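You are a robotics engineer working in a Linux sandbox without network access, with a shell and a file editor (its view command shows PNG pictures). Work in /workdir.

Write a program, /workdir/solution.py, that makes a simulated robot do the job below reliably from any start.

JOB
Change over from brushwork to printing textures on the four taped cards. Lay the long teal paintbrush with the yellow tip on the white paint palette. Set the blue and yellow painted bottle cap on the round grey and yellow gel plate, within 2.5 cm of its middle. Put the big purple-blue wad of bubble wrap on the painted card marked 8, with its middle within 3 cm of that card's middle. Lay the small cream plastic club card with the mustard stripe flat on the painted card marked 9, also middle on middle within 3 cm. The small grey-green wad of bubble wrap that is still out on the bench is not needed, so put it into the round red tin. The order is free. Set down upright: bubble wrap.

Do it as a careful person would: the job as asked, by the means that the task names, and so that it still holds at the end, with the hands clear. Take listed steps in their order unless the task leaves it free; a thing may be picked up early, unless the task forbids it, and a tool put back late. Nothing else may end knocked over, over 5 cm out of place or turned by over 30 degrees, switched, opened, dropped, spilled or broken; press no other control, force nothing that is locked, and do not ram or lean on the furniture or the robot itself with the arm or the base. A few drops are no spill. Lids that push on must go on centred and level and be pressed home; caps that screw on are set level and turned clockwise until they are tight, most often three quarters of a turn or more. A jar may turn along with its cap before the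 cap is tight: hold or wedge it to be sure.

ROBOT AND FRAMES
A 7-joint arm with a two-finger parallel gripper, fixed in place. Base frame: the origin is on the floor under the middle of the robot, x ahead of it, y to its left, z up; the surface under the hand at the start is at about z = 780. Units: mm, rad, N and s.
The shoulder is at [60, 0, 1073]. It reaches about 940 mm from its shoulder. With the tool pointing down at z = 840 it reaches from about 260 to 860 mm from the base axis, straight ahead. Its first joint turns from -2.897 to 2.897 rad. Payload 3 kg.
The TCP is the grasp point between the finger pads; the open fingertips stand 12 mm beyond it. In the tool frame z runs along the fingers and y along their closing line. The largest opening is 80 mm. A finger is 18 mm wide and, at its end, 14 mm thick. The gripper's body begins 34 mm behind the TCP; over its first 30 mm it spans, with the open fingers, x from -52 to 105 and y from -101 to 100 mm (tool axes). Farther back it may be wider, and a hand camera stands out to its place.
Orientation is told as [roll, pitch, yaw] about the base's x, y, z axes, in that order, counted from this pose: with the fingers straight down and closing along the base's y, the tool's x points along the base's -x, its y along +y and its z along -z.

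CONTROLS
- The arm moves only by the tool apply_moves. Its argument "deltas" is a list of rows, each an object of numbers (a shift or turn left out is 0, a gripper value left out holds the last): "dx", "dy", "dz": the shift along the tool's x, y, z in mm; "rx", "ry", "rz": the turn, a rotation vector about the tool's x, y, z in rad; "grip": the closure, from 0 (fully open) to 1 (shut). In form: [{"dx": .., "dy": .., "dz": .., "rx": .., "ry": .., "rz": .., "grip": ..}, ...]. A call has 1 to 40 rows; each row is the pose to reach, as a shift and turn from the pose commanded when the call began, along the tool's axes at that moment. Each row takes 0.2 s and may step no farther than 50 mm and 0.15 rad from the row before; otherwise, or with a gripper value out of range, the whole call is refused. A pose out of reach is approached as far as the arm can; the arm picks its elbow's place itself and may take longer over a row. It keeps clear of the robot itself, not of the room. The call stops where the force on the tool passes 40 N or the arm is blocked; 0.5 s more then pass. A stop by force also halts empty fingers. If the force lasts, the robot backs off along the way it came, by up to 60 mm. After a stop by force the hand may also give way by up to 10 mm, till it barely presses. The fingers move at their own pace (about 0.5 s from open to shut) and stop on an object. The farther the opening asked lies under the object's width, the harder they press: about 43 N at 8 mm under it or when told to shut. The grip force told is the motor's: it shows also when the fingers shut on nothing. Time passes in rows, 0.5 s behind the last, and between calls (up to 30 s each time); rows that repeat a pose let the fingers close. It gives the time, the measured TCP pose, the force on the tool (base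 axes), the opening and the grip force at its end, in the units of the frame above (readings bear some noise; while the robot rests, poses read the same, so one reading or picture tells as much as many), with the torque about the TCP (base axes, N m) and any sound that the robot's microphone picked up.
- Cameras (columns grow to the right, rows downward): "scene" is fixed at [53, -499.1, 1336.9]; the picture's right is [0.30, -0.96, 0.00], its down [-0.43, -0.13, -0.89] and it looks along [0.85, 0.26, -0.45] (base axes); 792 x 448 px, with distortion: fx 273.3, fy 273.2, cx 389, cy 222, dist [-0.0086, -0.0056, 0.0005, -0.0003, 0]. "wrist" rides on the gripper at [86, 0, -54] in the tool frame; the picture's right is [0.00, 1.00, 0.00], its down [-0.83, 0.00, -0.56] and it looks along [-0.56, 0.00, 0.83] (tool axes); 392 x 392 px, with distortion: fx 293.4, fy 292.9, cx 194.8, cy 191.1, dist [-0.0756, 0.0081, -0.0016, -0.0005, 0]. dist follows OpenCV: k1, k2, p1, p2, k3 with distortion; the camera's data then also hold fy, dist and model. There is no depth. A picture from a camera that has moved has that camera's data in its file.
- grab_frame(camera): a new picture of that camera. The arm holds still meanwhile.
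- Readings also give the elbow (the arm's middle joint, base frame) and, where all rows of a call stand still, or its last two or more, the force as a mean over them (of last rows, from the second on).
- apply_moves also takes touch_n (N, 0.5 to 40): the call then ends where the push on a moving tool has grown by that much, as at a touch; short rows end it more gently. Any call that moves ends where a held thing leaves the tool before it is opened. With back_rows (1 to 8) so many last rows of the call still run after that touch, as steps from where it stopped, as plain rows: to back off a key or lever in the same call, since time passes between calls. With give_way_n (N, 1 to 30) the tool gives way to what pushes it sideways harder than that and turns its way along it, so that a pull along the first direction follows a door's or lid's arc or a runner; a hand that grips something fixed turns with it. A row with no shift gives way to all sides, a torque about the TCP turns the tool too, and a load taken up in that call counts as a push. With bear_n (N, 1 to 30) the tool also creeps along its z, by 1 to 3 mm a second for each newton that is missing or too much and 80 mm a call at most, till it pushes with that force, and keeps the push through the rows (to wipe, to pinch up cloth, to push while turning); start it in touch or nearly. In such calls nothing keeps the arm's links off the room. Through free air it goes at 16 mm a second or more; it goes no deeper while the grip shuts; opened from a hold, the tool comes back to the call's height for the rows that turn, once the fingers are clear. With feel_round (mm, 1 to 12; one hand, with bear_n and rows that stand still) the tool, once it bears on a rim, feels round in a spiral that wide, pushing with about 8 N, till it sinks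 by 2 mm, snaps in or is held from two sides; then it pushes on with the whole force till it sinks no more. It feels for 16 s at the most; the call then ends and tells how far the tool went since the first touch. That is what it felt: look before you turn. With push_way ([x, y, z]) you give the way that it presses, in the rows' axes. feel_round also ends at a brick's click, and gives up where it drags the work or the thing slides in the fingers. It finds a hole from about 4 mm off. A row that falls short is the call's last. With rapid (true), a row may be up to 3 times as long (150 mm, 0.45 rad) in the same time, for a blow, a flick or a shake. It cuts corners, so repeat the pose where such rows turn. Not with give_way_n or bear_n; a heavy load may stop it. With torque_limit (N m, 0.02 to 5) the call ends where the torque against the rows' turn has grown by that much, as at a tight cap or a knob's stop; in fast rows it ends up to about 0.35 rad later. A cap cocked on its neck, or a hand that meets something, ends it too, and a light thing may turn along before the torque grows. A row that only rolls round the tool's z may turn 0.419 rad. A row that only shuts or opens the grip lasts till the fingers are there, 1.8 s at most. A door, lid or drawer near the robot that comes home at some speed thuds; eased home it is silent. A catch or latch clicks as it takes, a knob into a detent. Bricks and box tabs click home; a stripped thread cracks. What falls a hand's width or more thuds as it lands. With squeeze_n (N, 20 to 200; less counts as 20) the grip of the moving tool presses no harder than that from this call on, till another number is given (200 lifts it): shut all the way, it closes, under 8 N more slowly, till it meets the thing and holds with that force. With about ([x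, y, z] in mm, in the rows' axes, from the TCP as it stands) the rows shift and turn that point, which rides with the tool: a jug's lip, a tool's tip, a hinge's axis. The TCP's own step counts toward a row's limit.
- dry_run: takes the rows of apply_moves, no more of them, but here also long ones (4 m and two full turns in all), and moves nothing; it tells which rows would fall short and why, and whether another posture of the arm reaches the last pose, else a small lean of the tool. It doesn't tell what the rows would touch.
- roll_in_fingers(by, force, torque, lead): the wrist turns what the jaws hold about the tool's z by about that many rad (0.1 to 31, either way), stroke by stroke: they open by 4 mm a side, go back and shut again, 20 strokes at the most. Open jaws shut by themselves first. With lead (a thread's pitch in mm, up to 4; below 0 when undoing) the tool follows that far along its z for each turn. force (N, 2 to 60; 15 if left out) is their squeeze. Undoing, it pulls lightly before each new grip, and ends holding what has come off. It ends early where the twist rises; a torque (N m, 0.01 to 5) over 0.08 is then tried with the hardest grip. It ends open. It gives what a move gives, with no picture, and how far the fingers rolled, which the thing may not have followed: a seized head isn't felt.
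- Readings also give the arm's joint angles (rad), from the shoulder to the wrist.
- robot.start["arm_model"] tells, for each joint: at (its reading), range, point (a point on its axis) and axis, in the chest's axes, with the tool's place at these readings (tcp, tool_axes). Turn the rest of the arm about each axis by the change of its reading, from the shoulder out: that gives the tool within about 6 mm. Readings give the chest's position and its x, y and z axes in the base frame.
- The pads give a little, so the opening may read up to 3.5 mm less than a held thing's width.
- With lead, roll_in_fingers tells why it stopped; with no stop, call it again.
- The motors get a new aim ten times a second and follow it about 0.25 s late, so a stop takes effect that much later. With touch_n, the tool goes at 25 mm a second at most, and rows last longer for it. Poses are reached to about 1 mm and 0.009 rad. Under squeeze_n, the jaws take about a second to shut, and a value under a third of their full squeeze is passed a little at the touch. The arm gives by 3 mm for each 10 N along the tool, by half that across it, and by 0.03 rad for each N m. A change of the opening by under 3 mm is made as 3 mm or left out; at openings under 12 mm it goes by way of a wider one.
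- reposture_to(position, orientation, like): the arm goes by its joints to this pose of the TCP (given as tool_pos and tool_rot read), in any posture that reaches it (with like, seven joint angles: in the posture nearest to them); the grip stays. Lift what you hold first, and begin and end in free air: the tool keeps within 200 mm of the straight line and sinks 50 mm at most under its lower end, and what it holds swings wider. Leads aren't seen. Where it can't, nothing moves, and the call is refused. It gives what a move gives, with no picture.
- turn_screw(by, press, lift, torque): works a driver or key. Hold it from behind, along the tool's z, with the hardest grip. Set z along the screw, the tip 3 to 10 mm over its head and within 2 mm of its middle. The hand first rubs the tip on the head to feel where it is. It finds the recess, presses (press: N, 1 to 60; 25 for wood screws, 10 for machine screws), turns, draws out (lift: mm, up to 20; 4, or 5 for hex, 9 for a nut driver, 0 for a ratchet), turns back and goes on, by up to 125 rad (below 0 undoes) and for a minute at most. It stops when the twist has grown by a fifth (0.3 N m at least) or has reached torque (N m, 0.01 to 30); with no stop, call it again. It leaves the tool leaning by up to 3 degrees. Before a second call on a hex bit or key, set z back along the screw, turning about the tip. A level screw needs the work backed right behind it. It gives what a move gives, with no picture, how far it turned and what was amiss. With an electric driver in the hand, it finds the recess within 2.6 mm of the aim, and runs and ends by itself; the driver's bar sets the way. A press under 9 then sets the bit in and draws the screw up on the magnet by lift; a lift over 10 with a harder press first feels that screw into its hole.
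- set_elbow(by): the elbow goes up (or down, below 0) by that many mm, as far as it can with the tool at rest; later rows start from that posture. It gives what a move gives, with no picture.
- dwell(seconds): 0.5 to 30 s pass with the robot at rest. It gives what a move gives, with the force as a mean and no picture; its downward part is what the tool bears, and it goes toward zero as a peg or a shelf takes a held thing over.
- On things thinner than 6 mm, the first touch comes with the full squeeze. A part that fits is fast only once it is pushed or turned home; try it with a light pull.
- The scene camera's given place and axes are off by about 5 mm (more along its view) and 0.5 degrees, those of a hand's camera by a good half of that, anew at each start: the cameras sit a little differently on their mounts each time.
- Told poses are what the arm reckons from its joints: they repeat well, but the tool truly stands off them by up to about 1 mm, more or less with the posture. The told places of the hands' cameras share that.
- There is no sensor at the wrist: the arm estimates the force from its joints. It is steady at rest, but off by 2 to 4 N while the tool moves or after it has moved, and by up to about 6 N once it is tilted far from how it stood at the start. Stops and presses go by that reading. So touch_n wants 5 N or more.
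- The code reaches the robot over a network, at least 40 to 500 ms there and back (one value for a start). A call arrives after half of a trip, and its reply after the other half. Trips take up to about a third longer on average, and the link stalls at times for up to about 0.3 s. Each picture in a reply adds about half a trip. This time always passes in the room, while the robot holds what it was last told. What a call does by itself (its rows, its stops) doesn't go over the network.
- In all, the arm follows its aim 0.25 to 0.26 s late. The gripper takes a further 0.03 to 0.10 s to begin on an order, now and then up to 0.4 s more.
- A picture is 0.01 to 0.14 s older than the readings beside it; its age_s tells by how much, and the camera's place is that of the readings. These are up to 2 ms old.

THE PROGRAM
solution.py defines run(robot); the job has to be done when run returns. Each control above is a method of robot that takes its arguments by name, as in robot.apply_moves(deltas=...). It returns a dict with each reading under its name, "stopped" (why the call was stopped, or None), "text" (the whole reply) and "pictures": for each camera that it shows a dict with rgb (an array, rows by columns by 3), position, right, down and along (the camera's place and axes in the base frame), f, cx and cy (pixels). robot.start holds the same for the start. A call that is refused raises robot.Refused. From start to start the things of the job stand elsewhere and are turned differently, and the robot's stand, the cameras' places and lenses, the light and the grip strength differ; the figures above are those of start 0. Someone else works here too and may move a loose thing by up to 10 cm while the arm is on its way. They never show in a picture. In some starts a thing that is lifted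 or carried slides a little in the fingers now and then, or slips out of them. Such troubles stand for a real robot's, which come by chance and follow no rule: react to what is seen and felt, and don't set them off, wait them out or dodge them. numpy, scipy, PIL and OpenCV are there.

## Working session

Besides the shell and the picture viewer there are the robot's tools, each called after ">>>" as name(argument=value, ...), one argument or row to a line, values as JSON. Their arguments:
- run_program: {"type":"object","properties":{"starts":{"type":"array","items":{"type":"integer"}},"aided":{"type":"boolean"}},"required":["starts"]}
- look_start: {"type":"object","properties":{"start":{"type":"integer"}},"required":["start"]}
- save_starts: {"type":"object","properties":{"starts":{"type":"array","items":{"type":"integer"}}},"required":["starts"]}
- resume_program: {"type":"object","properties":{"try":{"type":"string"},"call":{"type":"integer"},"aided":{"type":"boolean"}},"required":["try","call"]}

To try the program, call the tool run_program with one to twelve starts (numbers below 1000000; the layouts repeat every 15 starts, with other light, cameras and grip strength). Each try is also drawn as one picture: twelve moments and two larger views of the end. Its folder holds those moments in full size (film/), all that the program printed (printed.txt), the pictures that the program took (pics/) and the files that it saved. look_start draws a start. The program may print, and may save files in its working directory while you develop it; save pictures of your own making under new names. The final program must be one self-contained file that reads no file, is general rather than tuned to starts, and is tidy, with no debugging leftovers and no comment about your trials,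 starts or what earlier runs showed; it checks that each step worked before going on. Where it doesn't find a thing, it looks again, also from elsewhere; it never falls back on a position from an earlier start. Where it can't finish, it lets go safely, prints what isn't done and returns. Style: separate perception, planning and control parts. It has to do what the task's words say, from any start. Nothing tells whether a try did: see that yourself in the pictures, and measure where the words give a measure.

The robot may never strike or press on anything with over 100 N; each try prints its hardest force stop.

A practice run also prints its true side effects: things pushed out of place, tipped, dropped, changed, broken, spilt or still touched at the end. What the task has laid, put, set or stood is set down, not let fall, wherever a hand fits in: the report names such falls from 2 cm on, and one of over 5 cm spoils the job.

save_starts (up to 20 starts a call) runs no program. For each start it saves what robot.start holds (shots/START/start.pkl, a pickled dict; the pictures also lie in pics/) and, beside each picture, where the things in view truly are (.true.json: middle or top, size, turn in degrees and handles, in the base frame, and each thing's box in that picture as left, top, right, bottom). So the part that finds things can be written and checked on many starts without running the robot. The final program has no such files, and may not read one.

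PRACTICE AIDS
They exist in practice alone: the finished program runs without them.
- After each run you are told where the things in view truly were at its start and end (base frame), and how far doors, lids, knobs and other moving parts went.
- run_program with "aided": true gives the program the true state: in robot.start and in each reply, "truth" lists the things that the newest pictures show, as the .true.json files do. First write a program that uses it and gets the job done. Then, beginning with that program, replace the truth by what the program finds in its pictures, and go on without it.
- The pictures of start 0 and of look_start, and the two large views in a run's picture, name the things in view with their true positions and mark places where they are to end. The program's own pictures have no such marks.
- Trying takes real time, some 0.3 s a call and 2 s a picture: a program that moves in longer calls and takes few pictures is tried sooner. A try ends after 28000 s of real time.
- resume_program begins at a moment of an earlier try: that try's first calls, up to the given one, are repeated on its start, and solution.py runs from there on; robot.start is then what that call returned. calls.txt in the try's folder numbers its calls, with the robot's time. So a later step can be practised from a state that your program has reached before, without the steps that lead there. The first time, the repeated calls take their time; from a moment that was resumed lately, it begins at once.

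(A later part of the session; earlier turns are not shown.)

>>> run_program(
  starts=[24,25,26,27,28,29],
  aided=true,
)

```text
start 24: the program ran to its end; ended at 681 s after 428 calls; force stops 0; side effects: washi tape tipped; wrap blue tipped; washi tape was pushed out of place; picture: runs/014_start24/film.png
truly, at the start (base frame, mm): round paintbrush middle [732.0, 42.0, 787.0], turned 75.0 degrees; paint palette middle [725.0, 196.0, 788.0], turned -89.0 degrees; large painted bottle cap middle [377.0, 206.0, 784.0], turned 141.0 degrees; round gel plate middle [874.0, 215.0, 784.0], turned -90.0 degrees; blue bubble wrap wad middle [577.0, 127.0, 823.0], turned -165.0 degrees; number 8 card top [875.0, 43.0, 782.0], turned -90.0 degrees; green bubble wrap wad middle [495.0, 148.0, 817.0], turned 105.0 degrees; red scrap tin middle [405.0, -256.0, 819.0], turned 7.0 degrees; plastic club card middle [430.0, 87.0, 797.0], turned -90.0 degrees; number 9 card top [778.0, -112.0, 782.0], turned -90.0 degrees; black marker middle [603.0, 252.0, 788.0], turned -137.0 degrees; black ink pad lid middle [644.0, 426.0, 794.0], turned -138.0 degrees; black ink pad middle [644.0, 426.0, 787.0], turned -138.0 degrees; washi tape roll middle [430.0, 100.0, 788.0], turned -90.0 degrees; white paper scrap middle [654.0, 354.0, 780.0], its own corners [[620.0, 358.0, 780.0], [628.0, 294.0, 780.0], [683.0, 370.0, 780.0], [683.0, 397.0, 780.0]], 100% lying open; ochre paint tube cap middle [663.0, 310.0, 799.0], turned 118.0 degrees
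truly, at the end (base frame, mm): round paintbrush middle [724.0, 237.0, 798.0], turned -154.0 degrees; paint palette middle [734.0, 202.0, 788.0], turned -84.0 degrees; large painted bottle cap middle [877.0, 204.0, 791.0], turned -9.0 degrees; round gel plate middle [874.0, 215.0, 784.0], turned -90.0 degrees; blue bubble wrap wad middle [868.0, 44.0, 808.0], turned -100.0 degrees; number 8 card top [875.0, 43.0, 782.0], turned -90.0 degrees; green bubble wrap wad middle [399.0, -267.0, 821.0], turned -26.0 degrees; red scrap tin middle [405.0, -256.0, 819.0], turned 7.0 degrees; plastic club card middle [778.0, -115.0, 783.0], turned -90.0 degrees; number 9 card top [778.0, -112.0, 782.0], turned -90.0 degrees; water mister pump middle [886.0, -259.0, 915.0], slid to -0.0 (shut 0.0, open 6.0); water mister middle [885.0, -259.0, 842.0], turned 110.0 degrees; centre tape strip middle [826.0, -38.0, 782.0], turned -90.0 degrees; painted card sheet middle [821.0, -44.0, 782.0], turned -90.0 degrees; right tape strip middle [840.0, -184.0, 782.0], turned -90.0 degrees; middle tape strip middle [849.0, -34.0, 782.0], turned -90.0 degrees
truly, parts that move: pliers handle turns from 0 (shut) to 40 (open) degrees: 4.4 at the start, 4.4 to 4.4 on the way, 4.4 at the end; punch button slides from 0 (shut) to 4 (open) mm: -0 at the start, -0 to -0 on the way, -0 at the end; date stamp handle slides from 0 (shut) to 12 (open) mm: -0 at the start, -0 to -0 on the way, -0 at the end; water mister pump slides from 0 (shut) to 6 (open) mm: -0 at the start, -0 to -0 on the way, -0 at the end
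purple-blue wad: it does not lie as it should
purple-blue wad: it slipped out of the fingers

start 25: the program ran to its end; ended at 528 s after 374 calls; force stops 0; side effects: wrap blue tipped; picture: runs/014_start25/film.png
truly, at the start (base frame, mm): round paintbrush middle [732.0, 42.0, 787.0], turned 75.0 degrees; paint palette middle [725.0, 196.0, 788.0], turned -89.0 degrees; large painted bottle cap middle [332.0, 199.0, 784.0], turned -145.0 degrees; round gel plate middle [874.0, 215.0, 784.0], turned -90.0 degrees; blue bubble wrap wad middle [530.0, -121.0, 823.0], turned 171.0 degrees; number 8 card top [875.0, 43.0, 782.0], turned -90.0 degrees; green bubble wrap wad middle [423.0, 231.0, 817.0], turned -95.0 degrees; red scrap tin middle [362.0, -204.0, 819.0], turned -132.0 degrees; plastic club card middle [430.0, 87.0, 797.0], turned -90.0 degrees; number 9 card top [778.0, -112.0, 782.0], turned -90.0 degrees; teal pliers middle [521.0, 17.0, 784.0], turned -105.0 degrees; pliers handle middle [537.0, 32.0, 784.0], turned to 4.4 degrees (shut 0.0, open 40.0); grey bubble wrap wad middle [396.0, -229.0, 821.0], turned -126.0 degrees; purple stencil middle [337.0, -252.0, 845.0], turned -115.0 degrees; bottom tape strip middle [738.0, -37.0, 783.0], turned -90.0 degrees; black marker middle [603.0, 252.0, 788.0], turned -137.0 degrees
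truly, at the end (base frame, mm): round paintbrush middle [723.0, 196.0, 798.0], turned 1.0 degrees; paint palette middle [725.0, 196.0, 788.0], turned -89.0 degrees; large painted bottle cap middle [875.0, 218.0, 791.0], turned 87.0 degrees; round gel plate middle [874.0, 215.0, 784.0], turned -90.0 degrees; blue bubble wrap wad middle [879.0, 43.0, 813.0], turned -88.0 degrees; number 8 card top [875.0, 43.0, 782.0], turned -90.0 degrees; green bubble wrap wad middle [365.0, -191.0, 821.0], turned 147.0 degrees; red scrap tin middle [362.0, -204.0, 819.0], turned -132.0 degrees; plastic club card middle [777.0, -113.0, 783.0], turned -90.0 degrees; number 9 card top [778.0, -112.0, 782.0], turned -90.0 degrees; water mister pump middle [886.0, -259.0, 915.0], slid to -0.0 (shut 0.0, open 6.0); water mister middle [885.0, -259.0, 842.0], turned 110.0 degrees; centre tape strip middle [826.0, -38.0, 782.0], turned -90.0 degrees; painted card sheet middle [821.0, -44.0, 782.0], turned -90.0 degrees; right tape strip middle [840.0, -184.0, 782.0], turned -90.0 degrees; middle tape strip middle [849.0, -34.0, 782.0], turned -90.0 degrees
truly, parts that move: pliers handle turns from 0 (shut) to 40 (open) degrees: 4.4 at the start, 4.4 to 4.4 on the way, 4.4 at the end; punch button slides from 0 (shut) to 4 (open) mm: -0 at the start, -0 to -0 on the way, -0 at the end; water mister pump slides from 0 (shut) to 6 (open) mm: -0 at the start, -0 to -0 on the way, -0 at the end; date stamp handle slides from 0 (shut) to 12 (open) mm: -0 at the start, -0 to -0 on the way, -0 at the end
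paintbrush: it slipped out of the fingers
purple-blue wad: it slipped out of the fingers

start 26: the program ran to its end; ended at 561 s after 370 calls; force stops 0; side effects: none; picture: runs/014_start26/film.png
truly, at the start (base frame, mm): round paintbrush middle [682.0, 192.0, 787.0], turned 75.0 degrees; paint palette middle [675.0, 347.0, 788.0], turned -89.0 degrees; large painted bottle cap middle [378.0, 128.0, 784.0], turned 141.0 degrees; round gel plate middle [824.0, 365.0, 784.0], turned -90.0 degrees; blue bubble wrap wad middle [509.0, 274.0, 823.0], turned 21.0 degrees; number 8 card top [825.0, 193.0, 782.0], turned -90.0 degrees; green bubble wrap wad middle [260.0, 417.0, 817.0], turned -171.0 degrees; red scrap tin middle [379.0, -170.0, 819.0], turned -148.0 degrees; plastic club card middle [380.0, 237.0, 797.0], turned -90.0 degrees; number 9 card top [728.0, 38.0, 782.0], turned -90.0 degrees; teal pliers middle [471.0, 167.0, 784.0], turned -105.0 degrees; pliers handle middle [487.0, 182.0, 784.0], turned to 4.4 degrees (shut 0.0, open 40.0); purple stencil middle [342.0, -210.0, 845.0], turned -131.0 degrees; bottom tape strip middle [688.0, 113.0, 783.0], turned -90.0 degrees; grey bubble wrap wad middle [405.0, -203.0, 821.0], turned -142.0 degrees; black marker middle [553.0, 402.0, 788.0], turned -137.0 degrees
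truly, at the end (base frame, mm): round paintbrush middle [674.0, 347.0, 798.0], turned 1.0 degrees; paint palette middle [675.0, 347.0, 788.0], turned -89.0 degrees; large painted bottle cap middle [814.0, 362.0, 791.0], turned 89.0 degrees; round gel plate middle [824.0, 366.0, 784.0], turned -90.0 degrees; blue bubble wrap wad middle [825.0, 198.0, 825.0], turned 15.0 degrees; number 8 card top [825.0, 193.0, 782.0], turned -90.0 degrees; green bubble wrap wad middle [375.0, -159.0, 821.0], turned -105.0 degrees; red scrap tin middle [379.0, -170.0, 819.0], turned -148.0 degrees; plastic club card middle [728.0, 45.0, 783.0], turned 90.0 degrees; number 9 card top [728.0, 38.0, 782.0], turned -90.0 degrees; water mister pump middle [836.0, -109.0, 915.0], slid to -0.0 (shut 0.0, open 6.0); water mister middle [836.0, -109.0, 842.0], turned 110.0 degrees; centre tape strip middle [776.0, 112.0, 782.0], turned -90.0 degrees; right tape strip middle [790.0, -33.0, 782.0], turned -90.0 degrees; painted card sheet middle [771.0, 106.0, 782.0], turned -90.0 degrees; middle tape strip middle [799.0, 116.0, 782.0], turned -90.0 degrees
truly, parts that move: pliers handle turns from 0 (shut) to 40 (open) degrees: 4.4 at the start, 4.4 to 4.4 on the way, 4.4 at the end; punch button slides from 0 (shut) to 4 (open) mm: -0 at the start, -0 to -0 on the way, -0 at the end; water mister pump slides from 0 (shut) to 6 (open) mm: -0 at the start, -0 to -0 on the way, -0 at the end; date stamp handle slides from 0 (shut) to 12 (open) mm: -0 at the start, -0 to -0 on the way, -0 at the end
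purple-blue wad: the purple-blue wad has been moved
bottle cap: it slipped out of the fingers

start 27: the program ran to its end; ended at 527 s after 388 calls; force stops 2, the hardest at 40 N; side effects: none; picture: runs/014_start27/film.png
truly, at the start (base frame, mm): round paintbrush middle [682.0, 92.0, 787.0], turned 75.0 degrees; paint palette middle [675.0, 246.0, 788.0], turned -89.0 degrees; large painted bottle cap middle [327.0, 222.0, 784.0], turned 148.0 degrees; round gel plate middle [824.0, 265.0, 784.0], turned -90.0 degrees; blue bubble wrap wad middle [524.0, 143.0, 823.0], turned 158.0 degrees; number 8 card top [825.0, 93.0, 782.0], turned -90.0 degrees; green bubble wrap wad middle [303.0, 430.0, 817.0], turned 130.0 degrees; red scrap tin middle [425.0, -84.0, 819.0], turned -118.0 degrees; plastic club card middle [380.0, 137.0, 797.0], turned -90.0 degrees; number 9 card top [728.0, -62.0, 782.0], turned -90.0 degrees; purple stencil middle [413.0, -137.0, 845.0], turned -101.0 degrees; teal pliers middle [471.0, 67.0, 784.0], turned -105.0 degrees; pliers handle middle [487.0, 82.0, 784.0], turned to 4.4 degrees (shut 0.0, open 40.0); grey bubble wrap wad middle [464.0, -100.0, 821.0], turned -112.0 degrees
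truly, at the end (base frame, mm): round paintbrush middle [674.0, 246.0, 798.0], turned 1.0 degrees; paint palette middle [675.0, 246.0, 788.0], turned -89.0 degrees; large painted bottle cap middle [824.0, 265.0, 791.0], turned -82.0 degrees; round gel plate middle [824.0, 265.0, 784.0], turned -90.0 degrees; blue bubble wrap wad middle [827.0, 90.0, 825.0], turned 159.0 degrees; number 8 card top [825.0, 93.0, 782.0], turned -90.0 degrees; green bubble wrap wad middle [417.0, -71.0, 821.0], turned 34.0 degrees; red scrap tin middle [425.0, -84.0, 819.0], turned -118.0 degrees; plastic club card middle [728.0, -66.0, 783.0], turned 90.0 degrees; number 9 card top [728.0, -62.0, 782.0], turned -90.0 degrees; water mister pump middle [836.0, -209.0, 915.0], slid to -0.0 (shut 0.0, open 6.0); water mister middle [836.0, -209.0, 842.0], turned 110.0 degrees; right tape strip middle [790.0, -134.0, 782.0], turned -90.0 degrees; centre tape strip middle [776.0, 12.0, 782.0], turned -90.0 degrees; painted card sheet middle [771.0, 6.0, 782.0], turned -90.0 degrees; middle tape strip middle [799.0, 16.0, 782.0], turned -90.0 degrees
truly, parts that move: pliers handle turns from 0 (shut) to 40 (open) degrees: 4.4 at the start, 4.4 to 4.4 on the way, 4.4 at the end; punch button slides from 0 (shut) to 4 (open) mm: -0 at the start, -0 to -0 on the way, -0 at the end; water mister pump slides from 0 (shut) to 6 (open) mm: -0 at the start, -0 to -0 on the way, -0 at the end; date stamp handle slides from 0 (shut) to 12 (open) mm: -0 at the start, -0 to -0 on the way, -0 at the end; brayer roller turns from 0 (shut) to 360 (open) degrees: -0.1 at the start, -0.1 to -0.1 on the way, -0.1 at the end
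purple-blue wad: the purple-blue wad has been moved
bottle cap: the arm was stopped: stopped in row 11: the force on the tool passed its limit at 40 N (the readings are from after the stop); the commanded pose is now the measured one
bottle cap: the arm was stopped: stopped in row 11: the force on the tool passed its limit at 40 N (the readings are from after the stop); the commanded pose is now the measured one

start 28: the program ran to its end; ended at 452 s after 297 calls; force stops 0; side effects: none; picture: runs/014_start28/film.png
truly, at the start (base frame, mm): round paintbrush middle [632.0, 92.0, 787.0], turned 75.0 degrees; paint palette middle [625.0, 246.0, 788.0], turned -89.0 degrees; large painted bottle cap middle [358.0, 426.0, 784.0], turned -177.0 degrees; round gel plate middle [774.0, 265.0, 784.0], turned -90.0 degrees; blue bubble wrap wad middle [404.0, -13.0, 823.0], turned 138.0 degrees; number 8 card top [775.0, 93.0, 782.0], turned -90.0 degrees; green bubble wrap wad middle [217.0, 268.0, 817.0], turned 114.0 degrees; red scrap tin middle [380.0, -201.0, 819.0], turned -120.0 degrees; plastic club card middle [330.0, 137.0, 797.0], turned -90.0 degrees; number 9 card top [678.0, -62.0, 782.0], turned -90.0 degrees; purple stencil middle [366.0, -254.0, 845.0], turned -103.0 degrees; grey bubble wrap wad middle [419.0, -218.0, 821.0], turned -114.0 degrees; teal pliers middle [421.0, 67.0, 784.0], turned -105.0 degrees; pliers handle middle [437.0, 82.0, 784.0], turned to 4.4 degrees (shut 0.0, open 40.0)
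truly, at the end (base frame, mm): round paintbrush middle [624.0, 247.0, 798.0], turned 1.0 degrees; paint palette middle [625.0, 246.0, 788.0], turned -89.0 degrees; large painted bottle cap middle [773.0, 266.0, 791.0], turned -48.0 degrees; round gel plate middle [774.0, 265.0, 784.0], turned -90.0 degrees; blue bubble wrap wad middle [772.0, 95.0, 825.0], turned 97.0 degrees; number 8 card top [775.0, 93.0, 782.0], turned -90.0 degrees; green bubble wrap wad middle [387.0, -185.0, 821.0], turned 105.0 degrees; red scrap tin middle [382.0, -202.0, 819.0], turned -120.0 degrees; plastic club card middle [677.0, -62.0, 783.0], turned 90.0 degrees; number 9 card top [678.0, -62.0, 782.0], turned -90.0 degrees; water mister pump middle [786.0, -209.0, 915.0], slid to -0.0 (shut 0.0, open 6.0); water mister middle [786.0, -209.0, 842.0], turned 110.0 degrees; right tape strip middle [740.0, -134.0, 782.0], turned -90.0 degrees; centre tape strip middle [726.0, 12.0, 782.0], turned -90.0 degrees; middle tape strip middle [749.0, 16.0, 782.0], turned -90.0 degrees; painted card sheet middle [721.0, 6.0, 782.0], turned -90.0 degrees
truly, parts that move: pliers handle turns from 0 (shut) to 40 (open) degrees: 4.4 at the start, 4.4 to 4.4 on the way, 4.4 at the end; punch button slides from 0 (shut) to 4 (open) mm: -0 at the start, -0 to -0 on the way, -0 at the end; water mister pump slides from 0 (shut) to 6 (open) mm: -0 at the start, -0 to -0 on the way, -0 at the end; front art card turns from 0 (shut) to -138 (open) degrees: 0 at the start, 0 to 0 on the way, 0 at the end; date stamp handle slides from 0 (shut) to 12 (open) mm: -0 at the start, -0 to -0 on the way, -0 at the end; brayer roller turns from 0 (shut) to 360 (open) degrees: -0.1 at the start, -0.1 to -0.1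 on the way, -0.1 at the end

start 29: the program ran to its end; ended at 522 s after 361 calls; force stops 0; side effects: none; picture: runs/014_start29/film.png
truly, at the start (base frame, mm): round paintbrush middle [682.0, 192.0, 787.0], turned 75.0 degrees; paint palette middle [675.0, 347.0, 788.0], turned -89.0 degrees; large painted bottle cap middle [409.0, 168.0, 784.0], turned 94.0 degrees; round gel plate middle [824.0, 365.0, 784.0], turned -90.0 degrees; blue bubble wrap wad middle [412.0, 366.0, 823.0], turned -114.0 degrees; number 8 card top [825.0, 193.0, 782.0], turned -90.0 degrees; green bubble wrap wad middle [457.0, 582.0, 817.0], turned -30.0 degrees; red scrap tin middle [423.0, -24.0, 819.0], turned -79.0 degrees; plastic club card middle [380.0, 237.0, 797.0], turned -90.0 degrees; number 9 card top [728.0, 38.0, 782.0], turned -90.0 degrees; black marker middle [553.0, 402.0, 788.0], turned -137.0 degrees; ochre paint tube cap middle [613.0, 460.0, 799.0], turned 118.0 degrees; white paper scrap middle [604.0, 504.0, 780.0], its own corners [[570.0, 509.0, 780.0], [578.0, 444.0, 780.0], [633.0, 520.0, 780.0], [633.0, 547.0, 780.0]], 100% lying open; black ink pad lid middle [593.0, 576.0, 794.0], turned -138.0 degrees; black ink pad middle [593.0, 576.0, 787.0], turned -138.0 degrees; pliers handle middle [482.0, 188.0, 784.0], turned to 9.5 degrees (shut 0.0, open 40.0)
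truly, at the end (base frame, mm): round paintbrush middle [674.0, 348.0, 798.0], turned 1.0 degrees; paint palette middle [675.0, 347.0, 788.0], turned -89.0 degrees; large painted bottle cap middle [409.0, 168.0, 784.0], turned 94.0 degrees; round gel plate middle [824.0, 365.0, 784.0], turned -90.0 degrees; blue bubble wrap wad middle [824.0, 193.0, 825.0], turned -104.0 degrees; number 8 card top [825.0, 193.0, 782.0], turned -90.0 degrees; green bubble wrap wad middle [411.0, -18.0, 821.0], turned -60.0 degrees; red scrap tin middle [423.0, -24.0, 819.0], turned -79.0 degrees; plastic club card middle [728.0, 35.0, 783.0], turned 90.0 degrees; number 9 card top [728.0, 38.0, 782.0], turned -90.0 degrees; water mister pump middle [836.0, -109.0, 915.0], slid to -0.0 (shut 0.0, open 6.0); water mister middle [836.0, -109.0, 842.0], turned 110.0 degrees; centre tape strip middle [776.0, 112.0, 782.0], turned -90.0 degrees; painted card sheet middle [771.0, 106.0, 782.0], turned -90.0 degrees; middle tape strip middle [799.0, 116.0, 782.0], turned -90.0 degrees; right tape strip middle [790.0, -34.0, 782.0], turned -90.0 degrees
truly, parts that move: pliers handle turns from 0 (shut) to 40 (open) degrees: 9.5 at the start, 9.5 to 9.5 on the way, 9.5 at the end; punch button slides from 0 (shut) to 4 (open) mm: -0 at the start, -0 to -0 on the way, -0 at the end; water mister pump slides from 0 (shut) to 6 (open) mm: -0 at the start, -0 to -0 on the way, -0 at the end; date stamp handle slides from 0 (shut) to 12 (open) mm: -0 at the start, -0 to -0 on the way, -0 at the end
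purple-blue wad: it slipped out of the fingers
bottle cap: the fingers did not come down beside it
bottle cap: the fingers did not come down beside it
bottle cap: the fingers did not come down beside it
```

```bash
cd /workdir
f(){ sed -n "/== $2/,/== $3/p" runs/014_start$1/log.txt | grep -v "^ *\* \(water\|date\)" | grep -E "$4" | sed 's/stopped in row//; s/; the comm.*//; s/np.float64//' | cut -c1-135; }
echo 24; f 24 purple bottle "\* blue|!!|plan|F.*w [3-5]" | head -34; echo 25;  f 25 paintb purple "\* round|!!|left"; f 25 purple bottle "\* blue|!!|plan|F.*w [3-5]" | head -16; echo 26; f 26 bottle club "\* large|!!|left"; echo 29; f 29 purple bottle "\* blue|!!|plan|F.*w [3-5]" | head -14
```

```text
24
  plan [577. 127. 839.] [ 0. -8.  0.] safety 1.00 cost 0.07
  plan [875.  43. 841.] [ 0. -8.  0.] safety 1.00 cost 0.07
      * blue[576.0, 122.0, 823.0] y-168.0 t0 was [577.0, 127.0, 823.0]
156 apply [578.0, 127.3, 840.0] [-0.   -0.14  0.  ] F [-0.5, 0.8, 1.1] w 50.2 7.9   2: the held thing left the tool
157 apply [578.0, 126.9, 900.2] [ 0.   -0.14  0.  ] F [-0.4, 0.7, -0.7] w 57.6 0.0   
160 apply [874.6, 43.2, 927.2] [ 0.   -0.14  0.  ] F [-0.3, -0.5, -0.6] w 57.6 0.2   
162 apply [874.4, 43.2, 848.0] [ 0.   -0.14 -0.01] F [-0.9, 0.1, -0.1] w 57.6 0.0 {'touch_n': 7}  
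163 apply [875.7, 42.9, 838.6] [ 0.   -0.14  0.  ] F [-0.7, -0.2, -1.6] w 57.6 0.0 {'touch_n': 5}  
!! purple-blue wad: it does not lie as it should
  plan [576. 123. 839.] [ 0. -8.  0.] safety 1.00 cost 0.07
  plan [875.  43. 841.] [ 0. -8.  0.] safety 1.00 cost 0.07
      * blue[576.0, 119.0, 823.0] y-175.0 t0 was [576.0, 123.0, 823.0]
244 apply [576.0, 122.9, 838.3] [ 0.   -0.14 -0.  ] F [0.2, 1.1, 0.6] w 57.9 0.2   2: the held thing left the tool
245 apply [576.0, 122.9, 838.4] [ 0.   -0.14 -0.  ] F [0.3, 0.8, 0.8] w 53.4 2.1   2: the held thing left the tool
246 apply [575.9, 123.2, 838.7] [ 0.   -0.14 -0.  ] F [0.6, 1.2, 1.8] w 49.0 3.8   2: the held thing left the tool
247 apply [575.8, 123.1, 838.7] [ 0.   -0.14 -0.  ] F [0.4, 0.9, 0.3] w 45.6 7.0   2: the held thing left the tool
      * blue[569.0, 120.0, 823.0] y166.0 t1 was [574.0, 119.0, 823.0]
248 apply [576.5, 122.5, 840.9] [ 0.   -0.14 -0.  ] F [0.5, 0.4, 0.3] w 43.4 5.1   2: the held thing left the tool
249 apply [576.5, 122.6, 840.9] [ 0.   -0.14  0.  ] F [0.9, 0.5, 1.5] w 39.0 12.2   
      * blue[569.0, 120.0, 879.0] y165.0 t7 was [569.0, 119.0, 823.0]
250 apply [576.4, 122.7, 900.5] [ 0.   -0.14 -0.  ] F [-0.3, -0.6, -0.3] w 39.7 9.3   6: the held thing left the tool
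      * blue[614.0, 176.0, 805.0] y55.0 t111 was [569.0, 120.0, 879.0]
!! purple-blue wad: it slipped out of the fingers
  plan [614. 176. 809.] [  0.  -8. 150.] safety 0.65 cost 0.07
  plan [875.  43. 841.] [ 0. -8.  0.] safety 1.00 cost 0.07
      * blue[615.0, 178.0, 806.0] y56.0 t110 was [614.0, 176.0, 805.0]
      * blue[617.0, 176.0, 806.0] y57.0 t109 was [615.0, 178.0, 806.0]
289 apply [614.3, 176.5, 810.5] [ 0.   -0.14  2.62] F [0.0, 0.3, -0.1] w 57.3 2.4   
      * blue[617.0, 174.0, 807.0] y57.0 t107 was [617.0, 176.0, 806.0]
290 apply [614.5, 176.8, 810.4] [ 0.   -0.14  2.63] F [0.2, 0.2, -0.7] w 53.6 0.9   2: the held thing left the tool
291 apply [614.6, 176.8, 811.0] [-0.   -0.14  2.63] F [0.5, -0.6, 1.1] w 49.9 5.3   2: the held thing left the tool
      * blue[622.0, 173.0, 806.0] y50.0 t105 was [618.0, 175.0, 807.0]
292 apply [614.6, 176.8, 810.5] [-0.   -0.14  2.63] F [0.1, 0.0, 0.1] w 46.4 1.4   2: the held thing left the tool
293 apply [614.8, 176.9, 810.9] [-0.   -0.14  2.63] F [0.2, 0.0, 0.3] w 42.9 9.1   
25
      * round[732.0, 42.0, 846.0] y75.0 t1 was [732.0, 41.0, 786.0]
      * round[729.0, 41.0, 786.0] y76.0 t0 was [732.0, 42.0, 846.0]
111 apply [731.7, 41.7, 939.3] [-0.   -0.28  1.32] F [-0.1, -0.4, 0.1] w 0.0 0.5   4: the held thing left the tool
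!! paintbrush: it slipped out of the fingers
      * round[729.0, 41.0, 846.0] y76.0 t1 was [729.0, 41.0, 787.0]
      * round[728.0, 40.0, 1020.0] y76.0 t1 was [729.0, 41.0, 846.0]
      * round[724.0, 196.0, 1020.0] y1.0 t1 was [728.0, 40.0, 1020.0]
      * round[725.0, 197.0, 884.0] y1.0 t1 was [724.0, 196.0, 1020.0]
      * round[724.0, 197.0, 807.0] y1.0 t1 was [724.0, 197.0, 884.0]
      * round[724.0, 197.0, 798.0] y1.0 t1 was [724.0, 197.0, 807.0]
  plan [ 530. -121.  839.] [ 0. -8. 70.] safety 1.00 cost 0.07
  plan [875.  43. 841.] [ 0. -8.  0.] safety 1.00 cost 0.07
190 apply [529.4, -121.2, 839.8] [-0.   -0.14  1.22] F [0.9, -0.4, -0.5] w 58.1 0.0   
191 apply [529.5, -121.2, 839.8] [-0.   -0.14  1.22] F [0.9, -0.4, -0.4] w 54.1 0.0   
193 apply [529.4, -121.2, 839.7] [-0.   -0.14  1.22] F [0.8, -0.4, -0.5] w 46.5 3.9   
194 apply [529.6, -121.1, 840.2] [-0.   -0.14  1.22] F [1.3, -0.1, 0.4] w 43.2 5.1   
195 apply [529.5, -121.3, 840.6] [-0.   -0.14  1.22] F [0.7, -0.3, 1.0] w 40.3 8.2   
      * blue[530.0, -122.0, 883.0] y168.0 t3 was [531.0, -122.0, 824.0]
196 apply [529.1, -121.5, 899.5] [-0.   -0.14  1.22] F [1.1, -1.8, -1.1] w 40.3 8.2   
      * blue[530.0, -123.0, 1014.0] y168.0 t3 was [530.0, -122.0, 883.0]
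      * blue[483.0, -77.0, 827.0] y179.0 t83 was [530.0, -123.0, 1014.0]
198 repos [592.8, -115.1, 1044.8] [ 0.02 -0.12  1.07] F [2.2, 1.6, -4.6] w 37.3 0.1  the held thing left the tool
      * blue[470.0, -19.0, 811.0] y-94.0 t85 was [483.0, -77.0, 827.0]
!! purple-blue wad: it slipped out of the fingers
  plan [470. -19. 831.] [ 0. -8.  0.] safety 1.00 cost 0.07
  plan [875.  43. 841.] [ 0. -8.  0.] safety 1.00 cost 0.07
26
240 apply [377.9, 127.2, 842.9] [ 0.   -0.28  2.27] F [-0.8, 0.6, -1.6] w 0.0 16.0   5: the held thing left the tool
!! bottle cap: it slipped out of the fingers
      * large[378.0, 127.0, 845.0] y147.0 t0 was [378.0, 127.0, 785.0]
      * large[379.0, 128.0, 1020.0] y147.0 t0 was [378.0, 127.0, 845.0]
      * large[815.0, 362.0, 957.0] y89.0 t2 was [379.0, 128.0, 1020.0]
      * large[815.0, 363.0, 876.0] y89.0 t2 was [815.0, 362.0, 957.0]
      * large[814.0, 362.0, 797.0] y89.0 t3 was [814.0, 362.0, 875.0]
      * large[814.0, 362.0, 791.0] y89.0 t2 was [814.0, 362.0, 797.0]
29
  plan [412. 366. 839.] [0. 0. 0.] safety 1.00 cost 0.00
  plan [825. 193. 841.] [0. 0. 0.] safety 1.00 cost 0.00
156 apply [412.2, 366.2, 839.4] [0. 0. 0.] F [0.7, 0.2, 2.3] w 58.2 1.4   
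157 apply [412.2, 366.2, 839.4] [0. 0. 0.] F [0.7, 0.3, 2.3] w 54.4 2.8   
158 apply [412.2, 366.2, 839.3] [0. 0. 0.] F [0.3, 0.5, 1.8] w 51.2 5.0   
159 apply [412.2, 366.1, 839.3] [0. 0. 0.] F [0.4, 0.4, 1.9] w 47.7 7.2   
      * blue[410.0, 366.0, 883.0] y-108.0 t1 was [410.0, 366.0, 823.0]
160 apply [411.6, 366.3, 898.4] [0. 0. 0.] F [0.8, 0.9, -0.1] w 47.7 6.5   
      * blue[409.0, 366.0, 830.0] y-108.0 t0 was [410.0, 366.0, 883.0]
161 apply [411.0, 366.0, 1031.1] [0. 0. 0.] F [-0.7, -0.1, 0.4] w 45.1 0.2   6: the held thing left the tool
      * blue[409.0, 366.0, 823.0] y-108.0 t0 was [409.0, 366.0, 830.0]
!! purple-blue wad: it slipped out of the fingers
  plan [409. 366. 839.] [0. 0. 0.] safety 1.00 cost 0.00
  plan [825. 193. 841.] [0. 0. 0.] safety 1.00 cost 0.00
```

```bash
cd /workdir; ls -la . src dev runs; cat build.sh; wc -l src/*.py dev/*.py
```

```text
.:
total 88
drwxr-xr-x  9 agent agent  4096 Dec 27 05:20 .
drwxr-xr-x 22 root  root   4096 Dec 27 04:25 ..
-rwxr-xr-x  1 agent agent   316 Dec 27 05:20 build.sh
drwxr-xr-x  2 agent agent  4096 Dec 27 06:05 dev
drwxr-xr-x  2 agent agent  4096 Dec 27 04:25 pics
drwxr-xr-x 31 agent agent  4096 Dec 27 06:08 runs
drwxr-xr-x 17 agent agent  4096 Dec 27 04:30 shots
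-rw-r--r--  1 agent agent 44616 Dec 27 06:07 solution.py
drwxr-xr-x  2 agent agent  4096 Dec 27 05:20 src
drwxr-xr-x  3 agent agent  4096 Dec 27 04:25 start0
drwxr-xr-x  2 agent agent  4096 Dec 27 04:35 view

dev:
total 176
drwxr-xr-x 2 agent agent  4096 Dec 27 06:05 .
drwxr-xr-x 9 agent agent  4096 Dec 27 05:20 ..
-rw-r--r-- 1 agent agent  3993 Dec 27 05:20 aid.py
-rw-r--r-- 1 agent agent 40604 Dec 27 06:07 core.py
-rw-r--r-- 1 agent agent  1341 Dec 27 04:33 e1.py
-rw-r--r-- 1 agent agent   579 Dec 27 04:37 e2.py
-rw-r--r-- 1 agent agent   675 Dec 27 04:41 e3.py
-rw-r--r-- 1 agent agent   451 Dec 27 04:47 e4.py
-rw-r--r-- 1 agent agent  2267 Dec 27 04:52 e5.py
-rw-r--r-- 1 agent agent  2811 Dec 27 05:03 e6.py
-rw-r--r-- 1 agent agent  3252 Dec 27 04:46 kin.py
-rw-r--r-- 1 agent agent  7242 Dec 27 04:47 lib.py
-rw-r--r-- 1 agent agent  2846 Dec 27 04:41 lib0.py
-rw-r--r-- 1 agent agent  1144 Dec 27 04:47 lib1.py
-rw-r--r-- 1 agent agent   787 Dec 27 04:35 mont.py
-rw-r--r-- 1 agent agent  1828 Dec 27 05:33 off.py
-rw-r--r-- 1 agent agent  6786 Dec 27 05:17 old_head.py
-rwxr-xr-x 1 agent agent   228 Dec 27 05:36 sum.sh
-rw-r--r-- 1 agent agent   743 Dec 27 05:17 t1.py
-rw-r--r-- 1 agent agent   794 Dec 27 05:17 t2.py
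-rw-r--r-- 1 agent agent  2239 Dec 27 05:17 t3.py
-rw-r--r-- 1 agent agent  2539 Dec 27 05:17 t4.py
-rw-r--r-- 1 agent agent   931 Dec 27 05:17 t5.py
-rw-r--r-- 1 agent agent  1581 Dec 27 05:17 t6.py
-rw-r--r-- 1 agent agent   444 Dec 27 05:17 t7.py
-rw-r--r-- 1 agent agent   798 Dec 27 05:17 tab.py
-rw-r--r-- 1 agent agent  1250 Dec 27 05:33 u1.py
-rw-r--r-- 1 agent agent   507 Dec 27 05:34 u2.py
-rw-r--r-- 1 agent agent   592 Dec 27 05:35 u3.py
-rw-r--r-- 1 agent agent   724 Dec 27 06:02 u4.py
-rw-r--r-- 1 agent agent   659 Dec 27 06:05 u5.py
-rwxr-xr-x 1 agent agent    99 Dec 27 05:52 x.sh
-rw-r--r-- 1 agent agent  1241 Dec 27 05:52 x1.py

runs:
total 124
drwxr-xr-x 31 agent agent 4096 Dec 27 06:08 .
drwxr-xr-x  9 agent agent 4096 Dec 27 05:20 ..
drwxr-xr-x  4 agent agent 4096 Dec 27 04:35 002_start0
drwxr-xr-x  4 agent agent 4096 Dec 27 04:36 003_start9
drwxr-xr-x  4 agent agent 4096 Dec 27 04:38 004_start9
drwxr-xr-x  4 agent agent 4096 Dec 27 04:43 005_start9
drwxr-xr-x  4 agent agent 4096 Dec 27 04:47 006_start3
drwxr-xr-x  4 agent agent 4096 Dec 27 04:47 006_start5
drwxr-xr-x  4 agent agent 4096 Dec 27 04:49 007_start3
drwxr-xr-x  4 agent agent 4096 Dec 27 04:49 007_start5
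drwxr-xr-x  4 agent agent 4096 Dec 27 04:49 007_start7
drwxr-xr-x  4 agent agent 4096 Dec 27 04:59 008_start0
drwxr-xr-x  4 agent agent 4096 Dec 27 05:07 009_start12
drwxr-xr-x  4 agent agent 4096 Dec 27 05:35 010_start15
drwxr-xr-x  4 agent agent 4096 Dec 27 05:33 010_start19
drwxr-xr-x  4 agent agent 4096 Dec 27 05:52 011_start16
drwxr-xr-x  4 agent agent 4096 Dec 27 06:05 011_start17
drwxr-xr-x  4 agent agent 4096 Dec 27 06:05 011_start18
drwxr-xr-x  4 agent agent 4096 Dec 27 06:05 011_start20
drwxr-xr-x  4 agent agent 4096 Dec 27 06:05 011_start21
drwxr-xr-x  4 agent agent 4096 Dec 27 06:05 011_start22
drwxr-xr-x  4 agent agent 4096 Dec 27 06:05 011_start23
drwxr-xr-x  4 agent agent 4096 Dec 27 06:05 011_start34
drwxr-xr-x  4 agent agent 4096 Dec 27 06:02 012_start17
drwxr-xr-x  4 agent agent 4096 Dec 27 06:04 013_start17
drwxr-xr-x  4 agent agent 4096 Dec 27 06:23 014_start24
drwxr-xr-x  4 agent agent 4096 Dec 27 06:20 014_start25
drwxr-xr-x  4 agent agent 4096 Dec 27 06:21 014_start26
drwxr-xr-x  4 agent agent 4096 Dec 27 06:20 014_start27
drwxr-xr-x  4 agent agent 4096 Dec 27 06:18 014_start28
drwxr-xr-x  4 agent agent 4096 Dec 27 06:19 014_start29

src:
total 56
drwxr-xr-x 2 agent agent  4096 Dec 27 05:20 .
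drwxr-xr-x 9 agent agent  4096 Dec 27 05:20 ..
-rw-r--r-- 1 agent agent  3951 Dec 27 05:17 a_head.py
-rw-r--r-- 1 agent agent  7883 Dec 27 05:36 b_views.py
-rw-r--r-- 1 agent agent   295 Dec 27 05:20 c_find.py
-rw-r--r-- 1 agent agent 11901 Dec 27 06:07 d_plan.py
-rw-r--r-- 1 agent agent  4916 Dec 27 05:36 e_arm.py
-rw-r--r-- 1 agent agent 11658 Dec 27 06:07 f_job.py
#!/bin/bash
# build.sh final | stub | dev [watch height]
cd /workdir; cat src/[a-f]_*.py > dev/core.py
if [ "$1" = final ]; then cp dev/core.py solution.py
else (cat dev/core.py; echo "STUB=$([ "$1" = stub ] && echo True || echo False); WATCH=${2:-0}"; cat dev/aid.py) > solution.py; fi
python3 -c "import solution"
   130 src/a_head.py
   148 src/b_views.py
    14 src/c_find.py
   251 src/d_plan.py
   121 src/e_arm.py
   292 src/f_job.py
    77 dev/aid.py
   956 dev/core.py
    23 dev/e1.py
    12 dev/e2.py
    16 dev/e3.py
     8 dev/e4.py
    29 dev/e5.py
    44 dev/e6.py
    55 dev/kin.py
   141 dev/lib.py
    63 dev/lib0.py
    23 dev/lib1.py
    15 dev/mont.py
    26 dev/off.py
   149 dev/old_head.py
    13 dev/t1.py
    11 dev/t2.py
    42 dev/t3.py
    41 dev/t4.py
    15 dev/t5.py
    17 dev/t6.py
     8 dev/t7.py
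    19 dev/tab.py
    16 dev/u1.py
     8 dev/u2.py
     8 dev/u3.py
    12 dev/u4.py
    13 dev/u5.py
    20 dev/x1.py
  2836 total
```

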